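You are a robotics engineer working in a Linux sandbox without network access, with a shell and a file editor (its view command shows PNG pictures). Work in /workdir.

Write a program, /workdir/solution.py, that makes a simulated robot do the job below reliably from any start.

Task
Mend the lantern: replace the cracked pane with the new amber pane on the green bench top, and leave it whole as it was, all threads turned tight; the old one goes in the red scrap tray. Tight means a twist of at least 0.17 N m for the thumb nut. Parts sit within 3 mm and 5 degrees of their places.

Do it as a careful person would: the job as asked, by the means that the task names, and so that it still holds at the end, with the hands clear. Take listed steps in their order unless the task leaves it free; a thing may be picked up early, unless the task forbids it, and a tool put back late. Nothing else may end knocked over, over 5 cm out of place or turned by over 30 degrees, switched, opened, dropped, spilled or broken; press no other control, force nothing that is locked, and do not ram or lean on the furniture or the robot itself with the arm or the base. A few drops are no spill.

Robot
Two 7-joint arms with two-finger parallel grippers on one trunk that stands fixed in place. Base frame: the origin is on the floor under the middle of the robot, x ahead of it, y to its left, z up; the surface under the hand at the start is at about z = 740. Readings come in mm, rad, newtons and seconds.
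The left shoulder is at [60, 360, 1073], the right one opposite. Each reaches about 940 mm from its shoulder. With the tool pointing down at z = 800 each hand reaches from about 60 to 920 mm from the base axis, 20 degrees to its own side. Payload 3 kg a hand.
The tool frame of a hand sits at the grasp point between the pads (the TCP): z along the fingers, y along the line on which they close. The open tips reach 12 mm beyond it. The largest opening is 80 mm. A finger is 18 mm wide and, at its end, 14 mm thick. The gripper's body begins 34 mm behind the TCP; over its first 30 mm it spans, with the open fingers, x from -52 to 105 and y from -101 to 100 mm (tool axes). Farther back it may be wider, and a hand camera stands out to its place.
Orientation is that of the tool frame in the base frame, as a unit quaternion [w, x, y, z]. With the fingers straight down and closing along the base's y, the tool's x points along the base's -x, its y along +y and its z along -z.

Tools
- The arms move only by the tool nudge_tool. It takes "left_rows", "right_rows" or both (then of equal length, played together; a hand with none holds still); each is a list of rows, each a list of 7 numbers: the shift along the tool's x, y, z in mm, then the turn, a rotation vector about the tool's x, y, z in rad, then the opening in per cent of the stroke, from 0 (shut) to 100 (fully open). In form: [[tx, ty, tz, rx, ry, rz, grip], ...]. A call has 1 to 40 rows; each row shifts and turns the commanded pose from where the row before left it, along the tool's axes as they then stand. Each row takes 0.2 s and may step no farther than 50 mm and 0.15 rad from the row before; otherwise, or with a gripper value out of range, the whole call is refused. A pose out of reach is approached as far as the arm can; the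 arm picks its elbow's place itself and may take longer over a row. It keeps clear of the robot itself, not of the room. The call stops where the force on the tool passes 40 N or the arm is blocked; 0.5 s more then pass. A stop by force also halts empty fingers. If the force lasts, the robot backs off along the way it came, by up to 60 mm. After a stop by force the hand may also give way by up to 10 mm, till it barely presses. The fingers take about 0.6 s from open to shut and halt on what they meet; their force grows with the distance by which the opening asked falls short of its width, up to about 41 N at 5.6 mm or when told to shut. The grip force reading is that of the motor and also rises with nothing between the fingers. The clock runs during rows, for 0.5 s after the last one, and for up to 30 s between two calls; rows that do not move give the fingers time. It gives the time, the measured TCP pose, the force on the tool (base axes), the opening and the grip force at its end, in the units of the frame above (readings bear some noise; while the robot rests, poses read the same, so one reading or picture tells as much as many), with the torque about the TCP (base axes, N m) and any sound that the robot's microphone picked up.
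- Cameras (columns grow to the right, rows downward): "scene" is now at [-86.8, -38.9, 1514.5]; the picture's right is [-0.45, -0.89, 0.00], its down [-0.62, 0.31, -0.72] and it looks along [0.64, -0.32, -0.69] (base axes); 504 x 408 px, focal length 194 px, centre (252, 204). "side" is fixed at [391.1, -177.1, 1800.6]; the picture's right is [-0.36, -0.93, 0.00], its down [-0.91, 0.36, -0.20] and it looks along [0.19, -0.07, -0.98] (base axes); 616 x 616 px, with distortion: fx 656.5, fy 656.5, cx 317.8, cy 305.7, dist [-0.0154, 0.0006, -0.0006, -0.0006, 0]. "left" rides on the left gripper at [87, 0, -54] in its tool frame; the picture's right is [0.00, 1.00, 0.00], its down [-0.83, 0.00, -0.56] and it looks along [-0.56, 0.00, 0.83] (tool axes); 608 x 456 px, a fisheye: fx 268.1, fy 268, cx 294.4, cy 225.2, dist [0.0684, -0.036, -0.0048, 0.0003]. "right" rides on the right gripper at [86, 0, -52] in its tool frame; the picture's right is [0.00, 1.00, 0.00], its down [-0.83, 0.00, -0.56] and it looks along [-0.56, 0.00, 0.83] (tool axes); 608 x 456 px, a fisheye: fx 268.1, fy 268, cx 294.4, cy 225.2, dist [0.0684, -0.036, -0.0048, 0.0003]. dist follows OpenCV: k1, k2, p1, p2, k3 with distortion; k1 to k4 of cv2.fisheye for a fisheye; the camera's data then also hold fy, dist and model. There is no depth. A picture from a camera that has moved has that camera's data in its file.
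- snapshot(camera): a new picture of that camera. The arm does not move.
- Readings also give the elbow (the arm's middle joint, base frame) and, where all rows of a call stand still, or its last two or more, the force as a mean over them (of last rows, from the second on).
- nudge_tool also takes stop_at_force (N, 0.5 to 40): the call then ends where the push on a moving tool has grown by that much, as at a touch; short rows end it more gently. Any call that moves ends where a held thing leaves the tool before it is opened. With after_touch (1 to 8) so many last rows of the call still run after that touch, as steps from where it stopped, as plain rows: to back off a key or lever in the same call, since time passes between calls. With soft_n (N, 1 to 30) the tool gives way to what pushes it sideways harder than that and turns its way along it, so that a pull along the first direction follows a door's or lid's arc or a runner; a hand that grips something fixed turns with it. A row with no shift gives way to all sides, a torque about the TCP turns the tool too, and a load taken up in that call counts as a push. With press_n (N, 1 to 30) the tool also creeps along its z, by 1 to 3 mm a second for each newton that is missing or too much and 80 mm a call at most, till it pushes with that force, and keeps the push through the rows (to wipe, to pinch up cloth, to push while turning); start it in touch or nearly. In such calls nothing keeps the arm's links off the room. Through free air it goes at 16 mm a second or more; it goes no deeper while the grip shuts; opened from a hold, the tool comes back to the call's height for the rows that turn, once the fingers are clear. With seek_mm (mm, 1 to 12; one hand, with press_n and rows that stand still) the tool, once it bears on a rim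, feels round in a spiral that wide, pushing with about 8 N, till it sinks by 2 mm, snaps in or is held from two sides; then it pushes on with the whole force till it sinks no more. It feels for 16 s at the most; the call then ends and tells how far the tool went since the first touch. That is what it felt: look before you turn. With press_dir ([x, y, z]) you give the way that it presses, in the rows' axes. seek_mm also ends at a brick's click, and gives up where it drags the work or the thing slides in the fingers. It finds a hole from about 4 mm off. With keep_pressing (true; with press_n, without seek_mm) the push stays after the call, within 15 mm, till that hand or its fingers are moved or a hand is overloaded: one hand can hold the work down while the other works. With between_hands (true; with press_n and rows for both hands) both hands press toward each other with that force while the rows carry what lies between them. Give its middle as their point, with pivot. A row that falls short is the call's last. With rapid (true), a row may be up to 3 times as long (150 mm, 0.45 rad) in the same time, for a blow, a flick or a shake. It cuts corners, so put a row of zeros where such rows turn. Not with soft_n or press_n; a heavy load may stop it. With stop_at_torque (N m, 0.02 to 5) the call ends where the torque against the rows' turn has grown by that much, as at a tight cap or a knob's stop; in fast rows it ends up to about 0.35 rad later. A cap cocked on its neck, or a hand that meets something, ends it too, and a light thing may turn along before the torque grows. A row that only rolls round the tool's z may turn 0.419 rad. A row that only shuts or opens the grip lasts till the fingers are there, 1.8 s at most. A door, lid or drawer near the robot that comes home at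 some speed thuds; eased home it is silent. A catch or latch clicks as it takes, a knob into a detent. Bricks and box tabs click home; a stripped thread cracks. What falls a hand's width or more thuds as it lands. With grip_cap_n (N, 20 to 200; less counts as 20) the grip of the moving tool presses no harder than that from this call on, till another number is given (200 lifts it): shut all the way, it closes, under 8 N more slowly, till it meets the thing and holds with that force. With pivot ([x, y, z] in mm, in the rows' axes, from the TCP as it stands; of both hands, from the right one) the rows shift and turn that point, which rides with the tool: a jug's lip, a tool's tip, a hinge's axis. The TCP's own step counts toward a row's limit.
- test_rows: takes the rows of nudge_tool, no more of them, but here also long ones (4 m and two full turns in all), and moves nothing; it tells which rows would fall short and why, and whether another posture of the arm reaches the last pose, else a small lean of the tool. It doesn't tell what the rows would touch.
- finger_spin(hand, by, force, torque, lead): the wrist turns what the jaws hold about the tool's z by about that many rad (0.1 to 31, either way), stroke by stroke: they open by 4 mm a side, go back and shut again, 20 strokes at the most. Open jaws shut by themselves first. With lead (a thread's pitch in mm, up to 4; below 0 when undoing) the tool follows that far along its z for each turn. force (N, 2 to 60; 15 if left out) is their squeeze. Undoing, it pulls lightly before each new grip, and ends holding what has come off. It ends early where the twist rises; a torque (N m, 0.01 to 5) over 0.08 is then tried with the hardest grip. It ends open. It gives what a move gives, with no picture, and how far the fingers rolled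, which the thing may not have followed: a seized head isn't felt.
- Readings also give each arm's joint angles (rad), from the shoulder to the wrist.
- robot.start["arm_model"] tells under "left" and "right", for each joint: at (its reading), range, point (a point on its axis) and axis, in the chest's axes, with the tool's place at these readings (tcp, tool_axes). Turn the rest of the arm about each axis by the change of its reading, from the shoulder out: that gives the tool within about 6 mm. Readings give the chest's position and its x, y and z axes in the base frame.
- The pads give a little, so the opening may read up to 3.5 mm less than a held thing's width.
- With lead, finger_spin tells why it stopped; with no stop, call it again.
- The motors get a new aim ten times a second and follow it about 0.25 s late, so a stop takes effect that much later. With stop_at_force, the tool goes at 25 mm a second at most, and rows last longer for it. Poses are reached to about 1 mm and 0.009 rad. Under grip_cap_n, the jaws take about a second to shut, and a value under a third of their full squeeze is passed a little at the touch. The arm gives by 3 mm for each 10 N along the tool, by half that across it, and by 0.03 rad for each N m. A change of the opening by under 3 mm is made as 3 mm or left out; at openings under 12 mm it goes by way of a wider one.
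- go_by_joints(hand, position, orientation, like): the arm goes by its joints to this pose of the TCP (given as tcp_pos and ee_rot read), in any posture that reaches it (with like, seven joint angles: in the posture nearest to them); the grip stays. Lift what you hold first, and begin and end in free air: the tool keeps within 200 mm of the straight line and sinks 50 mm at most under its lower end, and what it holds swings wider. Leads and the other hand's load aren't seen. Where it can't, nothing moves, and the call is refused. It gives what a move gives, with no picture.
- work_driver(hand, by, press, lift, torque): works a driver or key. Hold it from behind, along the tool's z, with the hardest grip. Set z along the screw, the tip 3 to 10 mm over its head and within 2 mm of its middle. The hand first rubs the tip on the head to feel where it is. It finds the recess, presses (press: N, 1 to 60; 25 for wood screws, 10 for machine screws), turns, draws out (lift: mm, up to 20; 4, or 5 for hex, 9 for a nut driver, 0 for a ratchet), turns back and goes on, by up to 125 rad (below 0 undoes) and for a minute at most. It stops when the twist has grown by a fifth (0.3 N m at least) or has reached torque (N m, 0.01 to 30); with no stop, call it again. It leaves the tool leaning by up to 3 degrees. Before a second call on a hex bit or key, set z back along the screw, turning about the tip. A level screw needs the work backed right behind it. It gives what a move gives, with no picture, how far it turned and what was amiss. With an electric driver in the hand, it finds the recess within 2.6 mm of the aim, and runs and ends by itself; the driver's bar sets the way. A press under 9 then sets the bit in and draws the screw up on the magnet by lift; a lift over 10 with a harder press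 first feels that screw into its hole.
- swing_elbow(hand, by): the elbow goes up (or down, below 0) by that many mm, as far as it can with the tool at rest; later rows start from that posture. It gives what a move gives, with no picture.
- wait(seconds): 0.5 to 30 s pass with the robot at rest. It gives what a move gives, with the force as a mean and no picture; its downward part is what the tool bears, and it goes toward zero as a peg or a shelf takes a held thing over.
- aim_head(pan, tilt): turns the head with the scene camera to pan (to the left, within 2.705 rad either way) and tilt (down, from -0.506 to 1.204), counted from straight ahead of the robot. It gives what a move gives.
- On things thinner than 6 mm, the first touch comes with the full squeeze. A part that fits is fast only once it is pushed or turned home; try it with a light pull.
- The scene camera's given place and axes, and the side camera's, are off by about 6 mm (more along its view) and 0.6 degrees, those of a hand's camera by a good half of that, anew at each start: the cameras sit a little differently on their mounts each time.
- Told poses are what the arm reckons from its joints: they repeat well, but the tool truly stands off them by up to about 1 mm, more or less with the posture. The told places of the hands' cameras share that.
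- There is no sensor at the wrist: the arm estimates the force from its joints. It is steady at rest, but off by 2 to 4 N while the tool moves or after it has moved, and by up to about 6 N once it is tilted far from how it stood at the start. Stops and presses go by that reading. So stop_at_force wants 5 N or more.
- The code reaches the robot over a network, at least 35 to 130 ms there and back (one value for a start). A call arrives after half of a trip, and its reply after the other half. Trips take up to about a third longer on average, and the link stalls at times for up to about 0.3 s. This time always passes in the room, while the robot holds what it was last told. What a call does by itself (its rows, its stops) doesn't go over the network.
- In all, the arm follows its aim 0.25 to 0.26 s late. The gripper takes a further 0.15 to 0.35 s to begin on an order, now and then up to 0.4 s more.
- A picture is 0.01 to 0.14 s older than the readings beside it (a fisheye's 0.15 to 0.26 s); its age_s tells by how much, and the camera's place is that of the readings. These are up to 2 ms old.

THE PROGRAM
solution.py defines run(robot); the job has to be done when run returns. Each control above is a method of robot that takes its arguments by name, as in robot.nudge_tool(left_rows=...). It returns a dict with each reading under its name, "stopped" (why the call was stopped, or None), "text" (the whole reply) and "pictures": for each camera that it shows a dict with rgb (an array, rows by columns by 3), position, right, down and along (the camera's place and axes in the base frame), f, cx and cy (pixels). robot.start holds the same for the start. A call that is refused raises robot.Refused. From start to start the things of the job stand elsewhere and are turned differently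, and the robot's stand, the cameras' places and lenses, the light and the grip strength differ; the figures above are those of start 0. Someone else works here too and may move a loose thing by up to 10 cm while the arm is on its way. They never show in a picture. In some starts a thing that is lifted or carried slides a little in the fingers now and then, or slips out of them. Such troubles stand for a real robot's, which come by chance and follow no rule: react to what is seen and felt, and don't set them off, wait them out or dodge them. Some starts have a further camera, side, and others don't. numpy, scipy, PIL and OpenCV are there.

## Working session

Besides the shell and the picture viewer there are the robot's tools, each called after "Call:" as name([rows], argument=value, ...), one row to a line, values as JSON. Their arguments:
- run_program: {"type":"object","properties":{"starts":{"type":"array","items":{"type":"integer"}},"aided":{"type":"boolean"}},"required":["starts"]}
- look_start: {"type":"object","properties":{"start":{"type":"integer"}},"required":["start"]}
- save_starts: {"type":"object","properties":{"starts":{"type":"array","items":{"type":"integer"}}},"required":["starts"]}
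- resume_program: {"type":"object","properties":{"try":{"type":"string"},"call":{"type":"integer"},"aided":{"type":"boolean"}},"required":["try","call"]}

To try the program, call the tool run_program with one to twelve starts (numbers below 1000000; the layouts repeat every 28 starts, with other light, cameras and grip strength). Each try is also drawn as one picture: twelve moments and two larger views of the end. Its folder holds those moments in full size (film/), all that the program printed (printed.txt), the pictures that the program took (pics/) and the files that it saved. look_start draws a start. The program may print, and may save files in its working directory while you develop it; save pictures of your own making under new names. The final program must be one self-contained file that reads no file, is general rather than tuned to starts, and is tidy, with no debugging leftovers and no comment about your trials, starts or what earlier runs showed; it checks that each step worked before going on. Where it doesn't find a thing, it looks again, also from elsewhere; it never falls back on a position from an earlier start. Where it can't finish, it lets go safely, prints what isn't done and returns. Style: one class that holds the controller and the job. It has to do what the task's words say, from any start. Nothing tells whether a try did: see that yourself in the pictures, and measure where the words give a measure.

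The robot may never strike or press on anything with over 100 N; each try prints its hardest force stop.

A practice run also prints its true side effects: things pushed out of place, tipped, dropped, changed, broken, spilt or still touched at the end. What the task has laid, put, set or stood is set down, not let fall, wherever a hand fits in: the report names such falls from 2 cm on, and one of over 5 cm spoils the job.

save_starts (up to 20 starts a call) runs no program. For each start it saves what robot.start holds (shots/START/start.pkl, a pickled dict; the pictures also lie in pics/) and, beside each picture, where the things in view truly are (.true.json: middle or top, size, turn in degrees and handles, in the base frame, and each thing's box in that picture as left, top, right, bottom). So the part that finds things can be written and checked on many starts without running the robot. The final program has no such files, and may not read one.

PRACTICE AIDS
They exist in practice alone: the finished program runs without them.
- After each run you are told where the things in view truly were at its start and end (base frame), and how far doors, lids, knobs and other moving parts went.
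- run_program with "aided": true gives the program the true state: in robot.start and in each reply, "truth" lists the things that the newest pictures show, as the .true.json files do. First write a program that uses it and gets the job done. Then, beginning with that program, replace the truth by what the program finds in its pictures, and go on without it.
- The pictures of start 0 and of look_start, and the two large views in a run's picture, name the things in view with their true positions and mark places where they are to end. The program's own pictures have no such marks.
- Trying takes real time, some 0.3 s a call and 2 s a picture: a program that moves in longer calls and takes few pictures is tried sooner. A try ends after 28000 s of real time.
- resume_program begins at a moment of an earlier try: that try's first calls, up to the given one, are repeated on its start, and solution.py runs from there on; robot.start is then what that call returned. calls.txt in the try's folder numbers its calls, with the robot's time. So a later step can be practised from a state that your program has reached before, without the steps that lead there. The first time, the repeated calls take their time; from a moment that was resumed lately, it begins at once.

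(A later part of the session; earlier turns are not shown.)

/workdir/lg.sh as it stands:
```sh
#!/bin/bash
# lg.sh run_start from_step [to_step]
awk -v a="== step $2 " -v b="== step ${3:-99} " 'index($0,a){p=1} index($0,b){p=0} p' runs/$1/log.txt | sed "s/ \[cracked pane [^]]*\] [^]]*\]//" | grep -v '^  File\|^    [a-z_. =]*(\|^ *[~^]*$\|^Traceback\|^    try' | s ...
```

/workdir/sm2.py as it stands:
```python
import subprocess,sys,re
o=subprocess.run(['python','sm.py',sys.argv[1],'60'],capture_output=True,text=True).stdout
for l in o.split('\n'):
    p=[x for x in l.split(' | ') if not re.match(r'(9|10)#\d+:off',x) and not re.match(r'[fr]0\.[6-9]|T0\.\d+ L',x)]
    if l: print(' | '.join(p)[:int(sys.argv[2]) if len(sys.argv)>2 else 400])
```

Call:
run_program(starts=[286,287,288,289,290,291,292,293,294,295,296,297], aided=true)

```text
start 286: the program ran to its end; ended at 755 s after 409 calls; force stops 0; side effects: none; picture: runs/083_start286/film.png
truly, at the start (base frame, mm): white lantern middle [635.0, -247.0, 807.0], turned -119.0 degrees; amber pane middle [610.0, -292.0, 795.0], turned -29.0 degrees; amber pane middle [620.0, -555.0, 791.0], turned -90.0 degrees; lantern frame middle [635.0, -247.0, 847.0], turned -119.0 degrees; lantern roof middle [635.0, -247.0, 878.0], turned -119.0 degrees; thumb nut middle [615.0, -176.0, 871.0], turned -119.0 degrees; thumb nut middle [655.0, -317.0, 871.0], turned -119.0 degrees; cracked pane middle [590.0, -221.0, 795.0], turned -119.0 degrees; red scrap tray top [483.0, -490.0, 744.0], turned -20.0 degrees; red scrap tray middle [483.0, -490.0, 752.0], turned -20.0 degrees; leaflet middle [825.0, -91.0, 885.0], turned -90.0 degrees
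truly, at the end (base frame, mm): white lantern middle [635.0, -241.0, 807.0], turned -120.0 degrees; amber pane middle [609.0, -286.0, 795.0], turned -30.0 degrees; amber pane middle [591.0, -215.0, 795.0], turned 60.0 degrees; lantern frame middle [635.0, -242.0, 847.0], turned -120.0 degrees; lantern roof middle [635.0, -241.0, 878.0], turned -120.0 degrees; thumb nut middle [617.0, -170.0, 871.0], turned -79.0 degrees; thumb nut middle [654.0, -313.0, 871.0], turned -130.0 degrees; cracked pane middle [479.0, -497.0, 746.0], turned 160.0 degrees; red scrap tray top [483.0, -490.0, 744.0], turned -20.0 degrees; red scrap tray middle [483.0, -490.0, 752.0], turned -20.0 degrees
The lantern is mended.

start 287: the program ran to its end; ended at 721 s after 371 calls; force stops 0; side effects: none; picture: runs/083_start287/film.png
truly, at the start (base frame, mm): white lantern middle [422.0, -163.0, 807.0], turned -131.0 degrees; amber pane middle [461.0, -197.0, 795.0], turned -131.0 degrees; amber pane middle [456.0, -124.0, 795.0], turned -41.0 degrees; amber pane middle [387.0, -202.0, 795.0], turned -41.0 degrees; amber pane middle [520.0, -505.0, 791.0], turned -90.0 degrees; lantern frame middle [422.0, -163.0, 847.0], turned -131.0 degrees; lantern roof middle [422.0, -163.0, 878.0], turned -131.0 degrees; thumb nut middle [417.0, -89.0, 871.0], turned -131.0 degrees; thumb nut middle [426.0, -236.0, 871.0], turned -131.0 degrees; cracked pane middle [382.0, -129.0, 795.0], turned -131.0 degrees; red scrap tray top [392.0, -396.0, 744.0], turned 174.0 degrees; leaflet middle [686.0, -42.0, 885.0], turned -93.0 degrees; red scrap tray middle [392.0, -396.0, 752.0], turned 174.0 degrees
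truly, at the end (base frame, mm): white lantern middle [420.0, -167.0, 807.0], turned -131.0 degrees; amber pane middle [454.0, -127.0, 795.0], turned -40.0 degrees; amber pane middle [385.0, -206.0, 795.0], turned -40.0 degrees; amber pane middle [380.0, -134.0, 795.0], turned 49.0 degrees; lantern frame middle [420.0, -168.0, 847.0], turned -131.0 degrees; lantern roof middle [420.0, -168.0, 878.0], turned -131.0 degrees; thumb nut middle [414.0, -94.0, 871.0], turned -89.0 degrees; thumb nut middle [425.0, -240.0, 871.0], turned -68.0 degrees; cracked pane middle [399.0, -396.0, 746.0], turned 99.0 degrees; red scrap tray top [392.0, -396.0, 744.0], turned 174.0 degrees; red scrap tray middle [392.0, -396.0, 752.0], turned 174.0 degrees
The lantern is mended.

start 288: the program ran to its end; ended at 786 s after 415 calls; force stops 0; side effects: none; picture: runs/083_start288/film.png
truly, at the start (base frame, mm): white lantern middle [569.0, 240.0, 807.0], turned -90.0 degrees; amber pane middle [569.0, 292.0, 795.0], turned 0.0 degrees; amber pane middle [569.0, 188.0, 795.0], turned 0.0 degrees; amber pane middle [866.0, 11.0, 791.0], turned -45.0 degrees; lantern frame middle [569.0, 240.0, 847.0], turned -90.0 degrees; lantern roof middle [569.0, 240.0, 878.0], turned -90.0 degrees; thumb nut middle [517.0, 293.0, 871.0], turned -90.0 degrees; thumb nut middle [621.0, 188.0, 871.0], turned -90.0 degrees; cracked pane middle [517.0, 241.0, 795.0], turned -90.0 degrees; red scrap tray top [699.0, -25.0, 744.0], turned -135.0 degrees; leaflet middle [711.0, 419.0, 885.0], turned -38.0 degrees
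truly, at the end (base frame, mm): white lantern middle [572.0, 243.0, 807.0], turned -92.0 degrees; amber pane middle [571.0, 191.0, 795.0], turned -2.0 degrees; amber pane middle [520.0, 245.0, 795.0], turned -92.0 degrees; lantern frame middle [572.0, 243.0, 847.0], turned -92.0 degrees; lantern roof middle [572.0, 243.0, 878.0], turned -92.0 degrees; thumb nut middle [522.0, 297.0, 871.0], turned 21.0 degrees; thumb nut middle [622.0, 189.0, 871.0], turned 20.0 degrees; cracked pane middle [701.0, -22.0, 746.0], turned -30.0 degrees; red scrap tray top [699.0, -25.0, 744.0], turned -135.0 degrees; light switch rocker middle [520.0, 732.0, 1193.0], turned to 7.0 degrees (shut -7.0, open 7.0)
truly, parts that move: light switch rocker turns from -7 (shut) to 7 (open) degrees: 7 at the start, 7 to 7 on the way, 7 at the end
The lantern is mended.

start 289: the program ran to its end; ended at 312 s after 137 calls; force stops 0; side effects: none; picture: runs/083_start289/film.png
truly, at the start (base frame, mm): white lantern middle [669.0, 48.0, 807.0], turned -33.0 degrees; amber pane middle [626.0, 76.0, 795.0], turned 57.0 degrees; amber pane middle [713.0, 19.0, 795.0], turned 57.0 degrees; amber pane middle [866.0, -60.0, 791.0], turned -45.0 degrees; lantern frame middle [669.0, 48.0, 847.0], turned -33.0 degrees; lantern roof middle [669.0, 48.0, 878.0], turned -33.0 degrees; thumb nut middle [597.0, 33.0, 871.0], turned -33.0 degrees; thumb nut middle [741.0, 63.0, 871.0], turned -33.0 degrees; cracked pane middle [641.0, 4.0, 795.0], turned -33.0 degrees; red scrap tray top [778.0, -170.0, 744.0], turned -45.0 degrees; leaflet middle [670.0, 388.0, 885.0], turned -48.0 degrees; red scrap tray middle [778.0, -170.0, 752.0], turned -45.0 degrees
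truly, at the end (base frame, mm): white lantern middle [677.0, 42.0, 807.0], turned -34.0 degrees; amber pane middle [634.0, 71.0, 795.0], turned 56.0 degrees; amber pane middle [721.0, 13.0, 795.0], turned 56.0 degrees; amber pane middle [866.0, -60.0, 791.0], turned -45.0 degrees; lantern frame middle [677.0, 42.0, 847.0], turned -34.0 degrees; lantern roof middle [677.0, 42.0, 878.0], turned -34.0 degrees; thumb nut middle [605.0, 28.0, 871.0], turned -34.0 degrees; thumb nut middle [349.0, 198.0, 752.0], turned 70.0 degrees; cracked pane middle [648.0, -1.0, 795.0], turned -34.0 degrees; red scrap tray top [778.0, -170.0, 744.0], turned -45.0 degrees; leaflet middle [670.0, 388.0, 885.0], turned -48.0 degrees
truly, parts that move: light switch rocker turns from -7 (shut) to 7 (open) degrees: 7 at the start, 7 to 7 on the way, 7 at the end
Stopped: there is no place to put a thumb nut. Not done: take off the first nut, take off the second nut, take off the roof, take off the frame, put the cracked pane in the tray, put in the new pane, put on the frame, put on the roof, screw on the first nut, screw on the second nut, draw back.

start 290: the program ran to its end; ended at 874 s after 497 calls; force stops 0; side effects: none; picture: runs/083_start290/film.png
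truly, at the start (base frame, mm): white lantern middle [616.0, 270.0, 807.0], turned -9.0 degrees; amber pane middle [565.0, 278.0, 795.0], turned 81.0 degrees; amber pane middle [866.0, 11.0, 791.0], turned -45.0 degrees; lantern frame middle [616.0, 270.0, 847.0], turned -9.0 degrees; lantern roof middle [616.0, 270.0, 878.0], turned -9.0 degrees; thumb nut middle [557.0, 227.0, 871.0], turned -9.0 degrees; thumb nut middle [676.0, 313.0, 871.0], turned -9.0 degrees; cracked pane middle [608.0, 219.0, 795.0], turned -9.0 degrees; red scrap tray top [772.0, -61.0, 744.0], turned 120.0 degrees; red scrap tray middle [772.0, -61.0, 752.0], turned 120.0 degrees; leaflet middle [700.0, 452.0, 885.0], turned -44.0 degrees
truly, at the end (base frame, mm): white lantern middle [605.0, 287.0, 807.0], turned -23.0 degrees; amber pane middle [557.0, 308.0, 795.0], turned 67.0 degrees; amber pane middle [584.0, 240.0, 795.0], turned -23.0 degrees; lantern frame middle [605.0, 287.0, 847.0], turned -23.0 degrees; lantern roof middle [606.0, 287.0, 878.0], turned -23.0 degrees; thumb nut middle [537.0, 260.0, 871.0], turned 101.0 degrees; thumb nut middle [674.0, 315.0, 871.0], turned 116.0 degrees; cracked pane middle [775.0, -58.0, 746.0], turned -60.0 degrees; red scrap tray top [767.0, -63.0, 744.0], turned 120.0 degrees; light switch rocker middle [520.0, 732.0, 1193.0], turned to 7.0 degrees (shut -7.0, open 7.0)
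truly, parts that move: light switch rocker turns from -7 (shut) to 7 (open) degrees: 7 at the start, 7 to 7 on the way, 7 at the end
The lantern is mended.

start 291: the program ran to its end; ended at 427 s after 191 calls; force stops 0; side effects: none; picture: runs/083_start291/film.png
truly, at the start (base frame, mm): white lantern middle [668.0, 91.0, 807.0], turned -89.0 degrees; amber pane middle [666.0, 143.0, 795.0], turned 1.0 degrees; amber pane middle [669.0, 39.0, 795.0], turned 1.0 degrees; amber pane middle [866.0, 11.0, 791.0], turned -45.0 degrees; lantern frame middle [668.0, 91.0, 847.0], turned -89.0 degrees; lantern roof middle [668.0, 91.0, 878.0], turned -89.0 degrees; thumb nut middle [614.0, 142.0, 871.0], turned -89.0 degrees; thumb nut middle [721.0, 40.0, 871.0], turned -89.0 degrees; cracked pane middle [615.0, 90.0, 795.0], turned -89.0 degrees; red scrap tray top [778.0, -99.0, 744.0], turned -45.0 degrees; leaflet middle [697.0, 407.0, 885.0], turned -52.0 degrees; red scrap tray middle [778.0, -99.0, 752.0], turned -45.0 degrees
truly, at the end (base frame, mm): white lantern middle [666.0, 91.0, 807.0], turned -88.0 degrees; amber pane middle [719.0, 93.0, 795.0], turned -88.0 degrees; amber pane middle [665.0, 143.0, 795.0], turned 2.0 degrees; amber pane middle [668.0, 39.0, 795.0], turned 2.0 degrees; amber pane middle [550.0, 50.0, 760.0], turned -19.0 degrees; lantern frame middle [483.0, 355.0, 747.0], turned -90.0 degrees; lantern roof middle [500.0, 179.0, 764.0], turned -90.0 degrees; thumb nut middle [627.0, 227.0, 751.0], turned -11.0 degrees; thumb nut middle [531.0, 66.0, 751.0], turned 92.0 degrees; cracked pane middle [777.0, -100.0, 746.0], turned -75.0 degrees; red scrap tray top [778.0, -99.0, 744.0], turned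 -45.0 degrees; leaflet middle [697.0, 407.0, 885.0], turned -52.0 degrees
Stopped: matmul: Input operand 1 has a mismatch in its core dimension 0, with gufunc signature (n?,k),(k,m?)->(n?,m?) (size 175 is different from 21). Not done: put in the new pane, put on the frame, put on the roof, screw on the first nut, screw on the second nut, draw back.

start 292: the program ran to its end; ended at 756 s after 337 calls; force stops 0; side effects: none; picture: runs/083_start292/film.png
truly, at the start (base frame, mm): white lantern middle [594.0, 235.0, 807.0], turned -45.0 degrees; amber pane middle [557.0, 272.0, 795.0], turned 45.0 degrees; amber pane middle [866.0, 81.0, 791.0], turned -45.0 degrees; lantern frame middle [594.0, 235.0, 847.0], turned -45.0 degrees; lantern roof middle [594.0, 235.0, 878.0], turned -45.0 degrees; thumb nut middle [520.0, 235.0, 871.0], turned -45.0 degrees; thumb nut middle [667.0, 235.0, 871.0], turned -45.0 degrees; cracked pane middle [557.0, 198.0, 795.0], turned -45.0 degrees; red scrap tray top [733.0, 30.0, 744.0], turned -41.0 degrees; leaflet middle [679.0, 485.0, 885.0], turned -59.0 degrees
truly, at the end (base frame, mm): white lantern middle [594.0, 235.0, 807.0], turned -45.0 degrees; amber pane middle [631.0, 272.0, 795.0], turned -45.0 degrees; amber pane middle [557.0, 271.0, 795.0], turned 45.0 degrees; amber pane middle [631.0, 198.0, 795.0], turned 46.0 degrees; amber pane middle [558.0, 198.0, 795.0], turned -44.0 degrees; lantern frame middle [594.0, 235.0, 847.0], turned -45.0 degrees; lantern roof middle [473.0, 354.0, 764.0], turned -45.0 degrees; thumb nut middle [538.0, 99.0, 751.0], turned 167.0 degrees; thumb nut middle [490.0, 146.0, 751.0], turned -123.0 degrees; cracked pane middle [729.0, 22.0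, 746.0], turned -25.0 degrees; red scrap tray top [730.0, 24.0, 744.0], turned -41.0 degrees
Stopped: the roof doesn't go into its place. Not done: put on the roof, screw on the first nut, screw on the second nut, draw back.

start 293: the program ran to its end; ended at 750 s after 392 calls; force stops 0; side effects: none; picture: runs/083_start293/film.png
truly, at the start (base frame, mm): white lantern middle [635.0, 135.0, 807.0], turned -54.0 degrees; amber pane middle [605.0, 177.0, 795.0], turned 36.0 degrees; amber pane middle [666.0, 93.0, 795.0], turned 36.0 degrees; amber pane middle [866.0, -60.0, 791.0], turned -45.0 degrees; lantern frame middle [635.0, 135.0, 847.0], turned -54.0 degrees; lantern roof middle [635.0, 135.0, 878.0], turned -54.0 degrees; thumb nut middle [563.0, 146.0, 871.0], turned -54.0 degrees; thumb nut middle [708.0, 123.0, 871.0], turned -54.0 degrees; cracked pane middle [593.0, 104.0, 795.0], turned -54.0 degrees; red scrap tray top [778.0, -170.0, 744.0], turned -45.0 degrees; leaflet middle [666.0, 402.0, 885.0], turned -40.0 degrees; light switch rocker middle [520.0, 662.0, 1193.0], turned to 7.0 degrees (shut -7.0, open 7.0); red scrap tray middle [778.0, -170.0, 752.0], turned -45.0 degrees
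truly, at the end (base frame, mm): white lantern middle [636.0, 135.0, 807.0], turned -55.0 degrees; amber pane middle [606.0, 178.0, 795.0], turned 35.0 degrees; amber pane middle [665.0, 92.0, 795.0], turned 35.0 degrees; amber pane middle [593.0, 106.0, 795.0], turned -55.0 degrees; lantern frame middle [636.0, 136.0, 847.0], turned -55.0 degrees; lantern roof middle [636.0, 136.0, 878.0], turned -55.0 degrees; thumb nut middle [564.0, 148.0, 871.0], turned 56.0 degrees; thumb nut middle [708.0, 122.0, 871.0], turned 43.0 degrees; cracked pane middle [783.0, -174.0, 746.0], turned -120.0 degrees; red scrap tray top [778.0, -170.0, 744.0], turned -45.0 degrees; leaflet middle [666.0, 402.0, 885.0], turned -40.0 degrees
truly, parts that move: light switch rocker turns from -7 (shut) to 7 (open) degrees: 7 at the start, 7 to 7 on the way, 7 at the end
The lantern is mended.

start 294: the program ran to its end; ended at 771 s after 420 calls; force stops 0; side effects: none; picture: runs/083_start294/film.png
truly, at the start (base frame, mm): white lantern middle [539.0, -212.0, 807.0], turned -75.0 degrees; amber pane middle [525.0, -162.0, 795.0], turned 15.0 degrees; amber pane middle [552.0, -262.0, 795.0], turned 15.0 degrees; amber pane middle [570.0, -555.0, 791.0], turned -90.0 degrees; lantern frame middle [539.0, -212.0, 847.0], turned -75.0 degrees; lantern roof middle [539.0, -212.0, 878.0], turned -75.0 degrees; thumb nut middle [475.0, -176.0, 871.0], turned -75.0 degrees; thumb nut middle [602.0, -248.0, 871.0], turned -75.0 degrees; cracked pane middle [488.0, -226.0, 795.0], turned -75.0 degrees; red scrap tray top [445.0, -496.0, 744.0], turned 168.0 degrees; leaflet middle [734.0, -123.0, 885.0], turned -89.0 degrees; red scrap tray middle [445.0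, -496.0, 752.0], turned 168.0 degrees; light switch rocker middle [835.0, 200.0, 1193.0], turned to 7.0 degrees (shut -7.0, open 7.0)
truly, at the end (base frame, mm): white lantern middle [543.0, -200.0, 807.0], turned -86.0 degrees; amber pane middle [538.0, -148.0, 795.0], turned 4.0 degrees; amber pane middle [547.0, -251.0, 795.0], turned 4.0 degrees; amber pane middle [491.0, -203.0, 795.0], turned -86.0 degrees; lantern frame middle [542.0, -199.0, 847.0], turned -86.0 degrees; lantern roof middle [543.0, -199.0, 878.0], turned -86.0 degrees; thumb nut middle [487.0, -152.0, 871.0], turned -79.0 degrees; thumb nut middle [598.0, -248.0, 871.0], turned 125.0 degrees; cracked pane middle [445.0, -487.0, 746.0], turned 4.0 degrees; red scrap tray top [445.0, -496.0, 744.0], turned 168.0 degrees; red scrap tray middle [445.0, -496.0, 752.0], turned 168.0 degrees
truly, parts that move: light switch rocker turns from -7 (shut) to 7 (open) degrees: 7 at the start, 7 to 7 on the way, 7 at the end
The lantern is mended.

start 295: the program ran to its end; ended at 940 s after 574 calls; force stops 0; side effects: none; picture: runs/083_start295/film.png
truly, at the start (base frame, mm): white lantern middle [593.0, -220.0, 807.0], turned -61.0 degrees; amber pane middle [638.0, -195.0, 795.0], turned -61.0 degrees; amber pane middle [568.0, -175.0, 795.0], turned 29.0 degrees; amber pane middle [618.0, -266.0, 795.0], turned 29.0 degrees; amber pane middle [570.0, -605.0, 791.0], turned -90.0 degrees; lantern frame middle [593.0, -220.0, 847.0], turned -61.0 degrees; lantern roof middle [593.0, -220.0, 878.0], turned -61.0 degrees; thumb nut middle [522.0, -200.0, 871.0], turned -61.0 degrees; thumb nut middle [664.0, -240.0, 871.0], turned -61.0 degrees; cracked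 pane middle [547.0, -246.0, 795.0], turned -61.0 degrees; red scrap tray top [423.0, -524.0, 744.0], turned -47.0 degrees; red scrap tray middle [423.0, -524.0, 752.0], turned -47.0 degrees; light switch rocker middle [835.0, 150.0, 1193.0], turned to 7.0 degrees (shut -7.0, open 7.0); leaflet middle [769.0, -150.0, 885.0], turned -90.0 degrees
truly, at the end (base frame, mm): white lantern middle [598.0, -221.0, 807.0], turned -65.0 degrees; amber pane middle [646.0, -199.0, 795.0], turned -65.0 degrees; amber pane middle [576.0, -174.0, 795.0], turned 25.0 degrees; amber pane middle [551.0, -243.0, 795.0], turned -65.0 degrees; lantern frame middle [599.0, -222.0, 847.0], turned -65.0 degrees; lantern roof middle [599.0, -222.0, 878.0], turned -66.0 degrees; thumb nut middle [529.0, -196.0, 871.0], turned -3.0 degrees; thumb nut middle [667.0, -247.0, 871.0], turned 127.0 degrees; cracked pane middle [414.0, -532.0, 746.0], turned -47.0 degrees; red scrap tray top [423.0, -524.0, 744.0], turned -47.0 degrees; red scrap tray middle [423.0, -524.0, 752.0], turned -47.0 degrees
truly, parts that move: light switch rocker turns from -7 (shut) to 7 (open) degrees: 7 at the start, 7 to 7 on the way, 7 at the end
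The lantern is mended.

start 296: the program ran to its end; ended at 771 s after 418 calls; force stops 0; side effects: none; picture: runs/083_start296/film.png
truly, at the start (base frame, mm): white lantern middle [528.0, -316.0, 807.0], turned -106.0 degrees; amber pane middle [542.0, -266.0, 795.0], turned -16.0 degrees; amber pane middle [513.0, -366.0, 795.0], turned -16.0 degrees; amber pane middle [620.0, -505.0, 791.0], turned -90.0 degrees; lantern frame middle [528.0, -316.0, 847.0], turned -106.0 degrees; lantern roof middle [528.0, -316.0, 878.0], turned -106.0 degrees; thumb nut middle [493.0, -251.0, 871.0], turned -106.0 degrees; thumb nut middle [563.0, -380.0, 871.0], turned -106.0 degrees; cracked pane middle [478.0, -301.0, 795.0], turned -106.0 degrees; red scrap tray top [480.0, -520.0, 744.0], turned -90.0 degrees; leaflet middle [794.0, -144.0, 885.0], turned -91.0 degrees; red scrap tray middle [480.0, -520.0, 752.0], turned -90.0 degrees
truly, at the end (base frame, mm): white lantern middle [528.0, -316.0, 807.0], turned -107.0 degrees; amber pane middle [543.0, -266.0, 795.0], turned -17.0 degrees; amber pane middle [478.0, -300.0, 795.0], turned 73.0 degrees; lantern frame middle [527.0, -315.0, 847.0], turned -108.0 degrees; lantern roof middle [528.0, -316.0, 878.0], turned -108.0 degrees; thumb nut middle [493.0, -251.0, 871.0], turned -118.0 degrees; thumb nut middle [562.0, -381.0, 871.0], turned -120.0 degrees; cracked pane middle [479.0, -524.0, 746.0], turned 165.0 degrees; red scrap tray top [480.0, -520.0, 744.0], turned -90.0 degrees; red scrap tray middle [480.0, -520.0, 752.0], turned -90.0 degrees
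The lantern is mended.

start 297: the program ran to its end; ended at 931 s after 537 calls; force stops 0; side effects: none; picture: runs/083_start297/film.png
truly, at the start (base frame, mm): white lantern middle [658.0, 233.0, 807.0], turned 29.0 degrees; amber pane middle [633.0, 278.0, 795.0], turned 29.0 degrees; amber pane middle [612.0, 208.0, 795.0], turned 119.0 degrees; amber pane middle [866.0, 81.0, 791.0], turned -45.0 degrees; lantern frame middle [658.0, 233.0, 847.0], turned 29.0 degrees; lantern roof middle [658.0, 233.0, 878.0], turned 29.0 degrees; thumb nut middle [637.0, 162.0, 871.0], turned 29.0 degrees; thumb nut middle [678.0, 303.0, 871.0], turned 29.0 degrees; cracked pane middle [683.0, 187.0, 795.0], turned 29.0 degrees; red scrap tray top [768.0, 6.0, 744.0], turned -135.0 degrees; leaflet middle [643.0, 506.0, 885.0], turned -43.0 degrees
truly, at the end (base frame, mm): white lantern middle [663.0, 230.0, 807.0], turned 26.0 degrees; amber pane middle [616.0, 207.0, 795.0], turned 116.0 degrees; amber pane middle [686.0, 183.0, 795.0], turned 26.0 degrees; lantern frame middle [662.0, 229.0, 847.0], turned 26.0 degrees; lantern roof middle [662.0, 229.0, 878.0], turned 26.0 degrees; thumb nut middle [639.0, 160.0, 871.0], turned 92.0 degrees; thumb nut middle [687.0, 299.0, 871.0], turned -166.0 degrees; cracked pane middle [774.0, 11.0, 746.0], turned -45.0 degrees; red scrap tray top [768.0, 6.0, 744.0], turned -135.0 degrees; leaflet middle [643.0, 506.0, 885.0], turned -43.0 degrees
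The lantern is mended.
```

```bash
cd /workdir; python sm2.py 083 250
```

```text
start286 6#162:seek | p0.98
start287 p0.89 | 9#213:seek 
start288 T0.40 L0.40 | p0.67
start289 1#56:Astray('a thumb nut slipped out of the fingers') take_off park set | 1#73:nut z871 e0.7 t179/180 q1.62 | T2.80 L0.36 | 1#106:off [ 0.88 -1.15 5.15] tilt 126 130 | 1#110:('there is no place to put a thumb nut') take_off set_ | 1#114:off 
start290 T0.45 L0.45 | p0.44
start291 4#122:off [ 0.27 -0.04 -4.9 ] tilt 1 0 | 6#172:Astray('the new pane slipped out of the fingers') put_on pick_up r | p0.17 
start292 3#128:off [ 0.51 -0.56 -4.2 ] tilt 0 0 | p0.67 | 8#232:off [-0.77 -1.2 -3.59] tilt 8 11 | 8#234:off [ 0.41 1.34 -3.89] tilt 5 11 | 8#236:off [ 1.61 -0.34 -3.18] tilt 5 11 | 8#238:off [-3.41 -0.08 -3.57] tilt 10 0 | 8#246:off [ 3.88 -1.1 -0.4
start293 T0.55 L0.55 | p0.69
start294 p0.68
start295 6#225:seek | p0.76
start296 6#167:seek | p0.54
start297 T0.30 L0.30 | p0.75 | 7#227:Astray('the frame slipped out of the fingers') put_on seat travel | f0.16 | 7#244:frame z747 e1.0 t0/0 q1.5 | 8#268:off [ 0.32 -0.38 -3.53] tilt 0 0
```

```bash
cd /workdir && W=190 ./lg.sh 083_start289 1 | sed 's/ q7 .*E\[[^]]*\]//' | awk '/#7[0-9] |#73|MADE/{p=1} p' | grep -v '  #[0-9]* test' | head -75
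```

```text
  #70 [178] 27  p[645.5, 30.0, 968.7] F[-2.4, -0.7, -0.5] Mz-0.11 w36.0
  #71 snap [thumb nut [630.0, 3.0, 871.0] 120.0 tilt180]
  #72 [182] 15  p[660.1, -5.4, 968.5] F[-0.9, 0.5, -1.3] Mz-0.11 w36.0
  #73 snap [thumb nut [630.0, 3.0, 871.0] 120.0 tilt180]
    MADE nut 4 [630.7, 3.2, 870.9] 86 tilt179 seated0 best (1.62, 1.04) TRUE [([597.0, 32.0, 871.0], -33.0, 0), ([630.0, 3.0, 871.0], 120.0, 180)]
== step 1 take off the first nut call 73 t 182 real 208 cpu 22
 > set_right a thumb nut
 > take a thumb nut
    awkward tip2.80 lean0.36 cam-0.35 G[0.06 0.15 4.5 ] stretch541 cpu2.5
  #76 [196] 34  p[619.6, 0.0, 935.5] F[-1.9, -0.9, -2.5] Mz-0.05 w36.0
  #77 [198] 4  p[621.6, 0.9, 902.3] F[-2.3, -1.0, -0.1] Mz0.12 w36.0
  #78 [199] 6 SF p[631.4, 3.1, 876.9] F[-2.4, -0.1, -1.2] Mz0.07 w36.0
  #79 [201] 1  p[631.4, 3.1, 876.9] F[-2.4, -0.1, -1.2] Mz0.07 w23.4
 > lift
  #80 [203] 8  p[631.1, 3.4, 938.6] F[-1.4, 0.2, -3.4] Mz-0.29 w23.4
 > park
  #83 [213] 40  p[888.8, 118.3, 788.5] F[-2.8, -1.9, -3.2] Mz0.25 w23.4 the left forearm leant on something, up to 11 N
  #84 [214] 3  p[888.9, 118.2, 788.6] F[-2.8, -2.0, -3.0] Mz0.25 w23.4 the left forearm leant on something, up to 9 N
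  #85 snap
 > check_hold 
    fit nut 1v share 0.58 n39 (886.7,118.7,792.8 -118.0 tilt50.2) moved[ 1.02 -0.43  0.39] err[-0.22  0.38  0.71] -22.0 tilt126
    hold [ 0.14  0.12 -4.75] [-1.668, -2.312, 0.288]
  #86 [216] 5 SF p[895.3, 118.4, 790.4] F[-2.5, -0.9, -2.0] Mz0.14 w23.4 the left forearm leant on something, up to 77 N ha
  #87 [218] 19 SF p[898.4, 117.5, 794.0] F[-3.1, -0.7, -4.4] Mz-0.2 w23.4 the left forearm leant on something, up to 46 N ha
  #88 [219] 1  p[888.3, 119.9, 788.0] F[-3.2, -1.1, -2.2] Mz-0.06 w23.4 the left forearm leant on something, up to 14 N har
  #91 [221] 7  p[870.8, 118.7, 784.7] F[-3.0, -2.0, -3.0] Mz-0.01 w23.4 the left forearm leant on something, up to 12 N har
  #92 snap
 > check_hold 
    fit nut 1v share 0.58 n39 (868.9,119.8,788.8 -132.6 tilt49.5) moved[ 0.13  0.12 -0.1 ] err[ 0.16  0.62 -0.36] -22.6 tilt127
    hold [ 0.14 -0.04 -4.63] [-1.668, -2.312, 0.288]
  #93 [223] 5 SF p[875.0, 118.8, 775.5] F[-3.4, -1.3, -2.9] Mz0.04 w23.4 the left forearm leant on something, up to 38 N ha
  #94 [224] 7 SF p[877.2, 118.0, 777.3] F[-3.5, -0.7, -3.2] Mz-0.02 w23.4 the left forearm leant on something, up to 47 N 
  #95 [225] 1  p[870.7, 119.2, 785.7] F[-3.4, 0.2, -2.0] Mz0.13 w23.4 the left forearm leant on something, up to 6 N harde
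  #98 [228] 5  p[871.1, 103.2, 785.5] F[-2.1, -0.4, -3.1] Mz-0.04 w23.4 hardest press of base, trunk or arm so far: 76 N st
  #99 snap
 > check_hold 
    fit nut 1v share 0.49 n33 (869.2,104.3,789.4 -132.7 tilt49.7) moved[-0.06 -0.03 -0.18] err[0.38 0.04 0.28] -22.7 tilt127
    hold [-4.    0.11 -0.65] [-1.668, -2.312, 0.288]
  #100 [229] 4 SF p[871.0, 102.9, 784.0] F[0.3, 1.8, -3.6] Mz-0.2 w23.4 hardest press of base, trunk or arm so far: 76 N st
  #101 [230] 3 SF p[874.2, 102.9, 775.8] F[-3.0, -1.6, -3.5] Mz0.06 w23.4 the left forearm leant on something, up to 16 N 
  #102 [232] 7 SF p[878.5, 101.8, 777.9] F[-3.5, -1.1, -2.9] Mz0.08 w23.4 the left forearm leant on something, up to 47 N 
  #103 [233] 1  p[872.3, 102.6, 791.2] F[-3.0, -0.9, -2.8] Mz0.02 w23.4 the left forearm leant on something, up to 7 N har
  #106 [235] 5  p[888.2, 102.6, 791.4] F[-3.4, -1.4, -3.3] Mz0.1 w23.4 hardest press of base, trunk or arm so far: 76 N sto
    HELD off [ 0.88 -1.15  5.15] tilt 126 130
  #107 snap
 > check_hold 
    fit nut 1v share 0.68 n47 (884.5,104.6,790.0 -132.8 tilt49.9) moved[-0.37  0.11  0.07] err[-1.25  1.26 -5.08] -22.8 tilt126
    hold [-4.29  0.2  -0.9 ] [-1.668, -2.312, 0.288]
  #108 [236] 5 SF p[889.3, 102.2, 770.3] F[-2.5, -2.2, -1.5] Mz0.28 w23.4 hardest press of base, trunk or arm so far: 76 N 
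  #109 [238] 7 SF p[894.3, 103.1, 772.1] F[-3.9, -1.2, -2.8] Mz0.07 w23.4 the left forearm leant on something, up to 45 N h
  #110 [239] 1  p[888.4, 102.0, 790.3] F[-2.8, -1.1, -3.5] Mz-0.07 w23.4 the left forearm leant on something, up to 45 N ha
EXC RuntimeError('there is no place to put a thumb nut') take_off set_right park set_down
 > give_up
 > park
  #113 [250] 40  p[370.5, 197.4, 1000.0] F[2.9, -0.4, -1.9] Mz-0.15 w23.4 hardest press of base, trunk or arm so far: 76 N s
  #114 [253] 12  p[354.0, 200.3, 790.9] F[0.2, 0.8, -0.6] Mz-0.04 w23.4 hardest press of base, trunk or arm so far: 76 N stops
    HELD off [-0.85 -0.05  4.78] tilt 105 112
  #115 snap
 > check_hold 
    fit nut 1v share 0.68 n47 (357.0,199.0,788.3 60.6 tilt68.5) moved[-0.27 -0.14  0.05] err[ 0.58 -0.09 -4.73] -11.4 tilt105
    hold [-4.12 -0.03 -0.78] [-1.668, -2.312, 0.288]
  #116 [255] 5 SF p[354.4, 201.0, 769.1] F[1.0, -2.0, 0.4] Mz-0.25 w23.4 hardest press of base, trunk or arm so far: 76 N st
  #117 [257] 7 SF p[354.3, 201.0, 757.1] F[0.2, -0.5, -0.8] Mz-0.08 w23.4 hardest press of base, trunk or arm so far: 76 N s
 > let_go
  #118 [258] 2  p[354.4, 201.0, 757.0] F[0.1, -0.5, -0.1] Mz-0.08 w36.4 hardest press of base, trunk or arm so far: 76 N sto
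  #119 [260] 6  p[354.2, 200.5, 792.0] F[1.4, -0.9, -2.7] Mz-0.13 w36.4 hardest press of base, trunk or arm so far: 76 N sto
 > find a thumb nut 
  #120 [263] 11  p[330.5, 213.2, 1040.1] F[-1.4, -1.3, -0.7] Mz-0.11 w36.4 hardest press of base, trunk or arm so far: 76 N 
  #121 snap [thumb nut [349.0, 198.0, 752.0] 70.0 tilt90]
  #122 [266] 15  p[339.0, 175.6, 1039.8] F[-1.1, 0.9, -2.1] Mz-0.01 w36.4 hardest press of base, trunk or arm so far: 76 N 
  #123 snap [thumb nut [349.0, 198.0, 752.0] 70.0 tilt90]
  #124 [273] 27  p[370.0, 227.5, 1040.0] F[-1.6, -0.8, -1.5] Mz-0.13 w36.4 hardest press of base, trunk or arm so far: 76 N
  #125 snap [thumb nut [349.0, 198.0, 752.0] 70.0 tilt90]
  #126 [277] 15  p[385.7, 191.8, 1040.0] F[-1.5, 0.0, -1.0] Mz-0.18 w36.4 hardest press of base, trunk or arm so far: 76 N 
  #127 snap [thumb nut [349.0, 198.0, 752.0] 70.0 tilt90]
```

```bash
cd /workdir && W=230 ./lg.sh 083_start291 6 | sed 's/ q7 .*E\[[^]]*\]//' | head -50
```

```text
== step 6 put in the new pane call 152 t 342 real 405 cpu 25
 > take the new pane
  #153 test every row is in reach
  #154 test every row is in reach
    awkward tip0.40 lean0.40 cam-0.39 G[-33.   0.  77.] stretch695 cpu1.1
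  #155 [346] 9  p[830.8, 45.1, 857.2] F[0.4, -1.4, 0.3] Mz0.05 w22.0
  #156 snap
    fit pane 1v share 0.80 n171 (865.2,11.1,748.0 -45.0) moved[ 1.16 -0.5   0.  ] err[-0.79  0.12  0.5 ] -0.0
  #157 [347] 2  p[834.1, 42.1, 848.5] F[-0.4, -0.3, 0.0] Mz0.09 w22.0
  #158 [348] 2  p[834.9, 41.8, 849.2] F[2.1, -1.5, -1.0] Mz0.16 w22.0
  #159 [350] 6 SF p[841.6, 34.2, 825.2] F[0.7, -0.4, 0.9] Mz0.15 w22.0
  #160 [351] 1  p[841.7, 34.2, 825.0] F[0.1, 0.0, 0.1] Mz0.1 w4.6
 > lift
  #161 [353] 5  p[842.0, 34.2, 860.3] F[1.8, -0.2, -1.0] Mz-0.05 w4.6
 > regrasp
  #162 test every row is in reach
  #163 [360] 22  p[502.1, 34.3, 846.9] F[1.1, -1.8, -0.2] Mz0.14 w4.6
  #164 snap
 > check_hold 
    hold [-0.25 -0.   83.96] [0.624, -0.0, 3.079]
  #165 [362] 5 SF p[502.2, 34.1, 825.7] F[1.7, -0.2, 0.0] Mz0.06 w4.6
  #166 [363] 7 SF p[502.7, 34.6, 817.3] F[1.2, 0.3, 0.1] Mz-0.09 w4.6 row 6: force
  #167 [365] 3 SF p[502.7, 34.2, 817.2] F[0.8, 0.4, 0.6] Mz0.12 w4.6 row 3: force
  #168 [366] 1  p[502.7, 34.5, 817.2] F[0.9, 0.0, -0.6] Mz0.04 w12.5
  #169 [368] 8  p[530.8, 18.4, 818.7] F[-0.5, -0.8, -1.8] Mz-0.07 w12.5
  #170 [370] 4  p[530.8, 18.4, 818.7] F[-0.7, -1.0, -1.6] Mz-0.07 w4.6
  #171 snap
    pane_shift 1.75 true [ 2.59 -0.33 43.  ]
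 > lift
  #172 [372] 5  p[531.3, 18.3, 852.4] F[-0.4, 0.1, 0.0] Mz0.1 w0.0 row 5: the held thing left the tool
EXC Astray('the new pane slipped out of the fingers') put_on pick_up regrasp lift move play lose
 > recover
  #173 [375] 10  p[531.3, 18.7, 902.4] F[-1.5, -0.2, -0.8] Mz0.11 w22.0
 > find the new pane 
  #174 [377] 8  p[509.3, 35.8, 1039.6] F[-2.6, -0.4, -0.6] Mz0.16 w22.0
  #175 snap [amber pane [550.0, 50.0, 760.0] -19.0 tilt79]
  #176 [381] 14  p[511.6, -3.1, 1039.8] F[-2.3, -1.5, -1.2] Mz-0.1 w22.0
  #177 snap [amber pane [550.0, 50.0, 760.0] -19.0 tilt79]
  #178 [387] 27  p[548.6, 43.6, 1040.1] F[-0.8, 0.7, -0.6] Mz0.09 w22.0
  #179 snap [amber pane [550.0, 50.0, 760.0] -19.0 tilt79]
  #180 [391] 15  p[560.6, 6.1, 1040.2] F[-2.0, 1.8, -0.3] Mz0.07 w22.0
  #181 snap [amber pane [550.0, 50.0, 760.0] -19.0 tilt79]
    fit white lantern 4v share 0.72 n1599 (666.2,91.3,740.0 91.6) moved[ 0.44 -0.27  0.  ] err[0.16 0.34 0.  ] -0.4
    sightings 4 [[554.0, 53.0, 778.0], [533.0, 53.0, 904.0], [477.0, 151.0, 750.0]]
  #182 [398] 26  p[528.8, 68.5, 921.3] F[1.1, -1.2, -0.4] Mz0.03 w22.0
  #183 snap [amber pane [550.0, 50.0, 760.0] -19.0 tilt79]
  #184 [402] 15  p[533.9, 30.3, 921.5] F[-1.0, 0.7, -0.3] Mz0.04 w22.0
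  #185 snap [amber pane [550.0, 50.0, 760.0] -19.0 tilt79]
  #186 [408] 27  p[567.8, 79.1, 921.7] F[-0.9, 1.2, 0.4] Mz-0.11 w22.0
  #187 snap [amber pane [550.0, 50.0, 760.0] -19.0 tilt79]
```

```bash
cd /workdir && W=330 ./lg.sh 083_start291 6 | sed 's/ q7 .*E\[[^]]*\]//' | tail -12; grep -n "sits_in_place\|def pane_shows" -A6 src/c_vision.py | head -20; cat runs/083_start289/printed.txt; grep -m2 "leant" runs/083_start289/log.txt | cut -c1-400
```

```text
  #184 [402] 15  p[533.9, 30.3, 921.5] F[-1.0, 0.7, -0.3] Mz0.04 w22.0
  #185 snap [amber pane [550.0, 50.0, 760.0] -19.0 tilt79]
  #186 [408] 27  p[567.8, 79.1, 921.7] F[-0.9, 1.2, 0.4] Mz-0.11 w22.0
  #187 snap [amber pane [550.0, 50.0, 760.0] -19.0 tilt79]
  #188 [412] 15  p[582.5, 43.9, 921.5] F[-0.5, 0.2, -0.3] Mz0.07 w22.0
  #189 snap [amber pane [550.0, 50.0, 760.0] -19.0 tilt79]
    SITS pane 4v 0.17 n48
    sits False
 > give_up
  #190 [419] 2 {'stop_at_force': 10} p[582.5, 44.0, 961.6] F[-0.2, 0.6, -1.3] Mz0.19 w22.0
  #191 [427] 34  p[350.8, 330.5, 1119.1] F[-1.4, -0.3, -0.5] Mz-0.02 w80.0
== end call 191 t 427 real 486 cpu 36
360:def pane_shows(views, T, things):
361-    """Whether amber shows along the top of a pane at T, or a little to its side, where the things have none."""
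362-    lines = [[(x, y, PANE_TOP) for x in range(-40, 41, 4)] for y in range(-3, 4)]
363-    return tally(views, PANE, things, carry_points(T, lines)).mean(1).max() > 0.35
364-
365-
366-def pane_shift(view, T):
Stopped: there is no place to put a thumb nut. Not done: take off the first nut, take off the second nut, take off the roof, take off the frame, put the cracked pane in the tray, put in the new pane, put on the frame, put on the roof, screw on the first nut, screw on the second nut, draw back.
  #83 [213] 40  p[888.8, 118.3, 788.5] F[-2.8, -1.9, -3.2] Mz0.25 w23.4 q7 -2.861 Q[0.07, 1.32, 0.38, 0.91, -0.62, 0.45] E[382, 308, 1077] the left forearm leant on something, up to 11 N
  #84 [214] 3  p[888.9, 118.2, 788.6] F[-2.8, -2.0, -3.0] Mz0.25 w23.4 q7 -2.861 Q[0.07, 1.32, 0.38, 0.91, -0.62, 0.45] E[382, 308, 1077] the left forearm leant on something, up to 9 N
```

```bash
cd /workdir && W=210 ./lg.sh 083_start292 8 | sed 's/ q7 .*E\[[^]]*\]//' | grep -v '  #[0-9]* test' | head -70
```

```text
== step 8 put on the roof call 217 t 468 real 555 cpu 39
 > set_right the roof
 > take the roof
  #218 [474] 22  p[408.3, 291.2, 816.1] F[1.1, -0.4, -0.7] Mz0.17 w49.7
  #219 snap
    fit roof 1v share 0.11 n21 (409.4,289.5,740.1 135.9 tilt0.2) moved[ 0.07 -0.73  0.  ] err[ 46.3  -56.5    0.06] 0.9
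    search black 0.66@364,345,740/136 0.51@384,323,740/136 0.33@407,308,740/141
    fit roof 1v share 0.96 n110 (363.1,346.2,740.1 134.8) moved[-1.2   0.97  0.  ] err[0.12 0.16 0.06] -0.2
    fit roof 1v share 0.48 n80 (385.0,324.0,740.1 134.6) moved[0.66 1.27 0.  ] err[ 21.98 -22.05   0.06] -0.4
    awkward tip0.20 lean0.20 cam0.20 G[ 0.  0. 42.] stretch268 cpu0.2
  #220 [478] 15  p[370.5, 346.1, 815.9] F[-1.0, -1.0, 0.6] Mz0.33 w49.7
  #221 snap
    fit roof 1v share 0.92 n147 (363.2,346.0,740.1 134.8) moved[ 0.06 -0.13  0.  ] err[0.18 0.02 0.06] -0.2
  #222 [479] 2  p[367.8, 346.0, 807.2] F[0.1, 0.8, 1.1] Mz0.21 w49.7
  #223 [481] 6 SF p[363.3, 345.9, 782.1] F[0.0, -0.7, -0.4] Mz0.01 w49.7
  #224 [483] 1  p[363.3, 345.9, 782.1] F[0.3, -0.7, 0.5] Mz0.06 w26.6
 > lift
  #225 [485] 5  p[363.2, 346.4, 817.9] F[0.4, 0.2, -1.7] Mz0.14 w26.6
 > seat
  #228 [489] 15  p[594.6, 235.2, 937.4] F[-0.1, -0.5, -2.8] Mz0.06 w26.6
  #229 snap
 > check_hold 
    fit roof 1v share 0.99 n138 (594.7,235.1,895.7 135.2 tilt0.2) moved[-0.06 -0.03  0.3 ] err[ 0.59  0.16 -0.33] 0.2
    hold [-8.13 -0.03 40.93] [-0.075, -0.188, 0.751]
    fit white lantern 1v share 0.00 n0 (594.4,234.7,740.0 135.3) moved[0. 0. 0.] err[ 0.4 -0.3  0. ] 0.3
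    search wood 0.17@587,235,740/136 0.13@627,195,740/136 0.11@627,275,740/136
 > find the lantern 
  #230 [492] 13  p[604.1, 408.3, 1040.2] F[0.3, 1.5, -3.4] Mz-0.04 w26.6
  #231 snap
  #232 [496] 15  p[426.4, 274.1, 1040.0] F[0.1, 1.0, -2.4] Mz0.15 w26.6
    HELD off [-0.77 -1.2  -3.59] tilt 8 11
  #233 snap
  #234 [502] 25  p[431.2, 291.0, 1040.3] F[0.4, -0.8, -3.2] Mz0.08 w26.6
    HELD off [ 0.41  1.34 -3.89] tilt 5 11
  #235 snap
  #236 [506] 14  p[626.7, 65.4, 1040.6] F[0.4, -0.3, -2.9] Mz0.02 w26.6
    HELD off [ 1.61 -0.34 -3.18] tilt 5 11
  #237 snap
    search wood 0.65@592,235,740/136 0.25@617,210,740/136 0.24@564,262,740/136
    fit white lantern 4v share 0.73 n1424 (594.1,234.0,740.0 135.5) moved[ 2.22 -0.73  0.  ] err[ 0.12 -1.03  0.  ] 0.5
  #238 [514] 28  p[594.5, 234.2, 936.3] F[0.0, -0.7, -1.8] Mz0.22 w26.6
    HELD off [-3.41 -0.08 -3.57] tilt 10 0
  #239 snap
 > check_hold 
    fit roof 1v share 0.23 n32 (591.0,233.8,895.2 135.9 tilt0.7) moved[-3.4  -0.22  0.61] err[ 0.16 -0.01  4.18] 2.9 tilt10
    hold [-1.86  0.61 45.18] [-0.033, -0.022, 0.782]
    fit white lantern 1v share 0.00 n0 (594.1,234.0,740.0 135.5) moved[0. 0. 0.] err[ 0.12 -1.03  0.  ] 0.5
    search wood 0.16@577,236,740/131 0.13@607,204,740/136 0.13@612,269,740/131
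 > find the lantern 
  #240 [518] 13  p[604.2, 406.2, 1040.8] F[0.9, -0.7, -3.1] Mz0.17 w26.6
  #241 snap
  #242 [522] 15  p[427.2, 273.0, 1039.3] F[0.0, 0.4, -2.4] Mz0.17 w26.6
  #243 snap
  #244 [528] 25  p[431.1, 290.4, 1039.0] F[0.2, 1.1, -3.7] Mz0.2 w26.6
  #245 snap
  #246 [532] 17  p[625.2, 64.2, 1039.6] F[0.2, 0.5, -2.9] Mz0.03 w26.6
    HELD off [ 3.88 -1.1  -0.41] tilt 2 2
  #247 snap
    search wood 0.66@594,234,740/136 0.25@567,261,740/136 0.24@619,209,740/136
    fit white lantern 4v share 0.75 n1266 (595.1,234.0,740.0 135.5) moved[1.02 0.08 0.  ] err[ 1.14 -0.95  0.  ] 0.5
  #248 [539] 27  p[594.9, 234.3, 938.5] F[0.4, -0.4, -3.0] Mz0.01 w26.6
  #249 snap
 > check_hold 
    fit roof 1v share 0.99 n127 (591.2,234.1,893.3 135.1 tilt1.5) moved[-3.97  0.2   0.05] err[-0.22  0.02  0.32] 0.1 tilt2
    hold [ 2.11  0.82 45.27] [-0.029, 0.0, 0.785]
    fit white lantern 1v share 0.00 n0 (595.1,234.0,740.0 135.5) moved[0. 0. 0.] err[ 1.14 -0.95  0.  ] 0.5
    search wood 0.17@583,234,740/136 0.13@625,192,740/136 0.12@625,277,740/136
 > find the lantern 
  #250 [543] 13  p[604.6, 406.7, 1040.0] F[1.5, 0.3, -1.1] Mz-0.05 w26.6
  #251 snap
```

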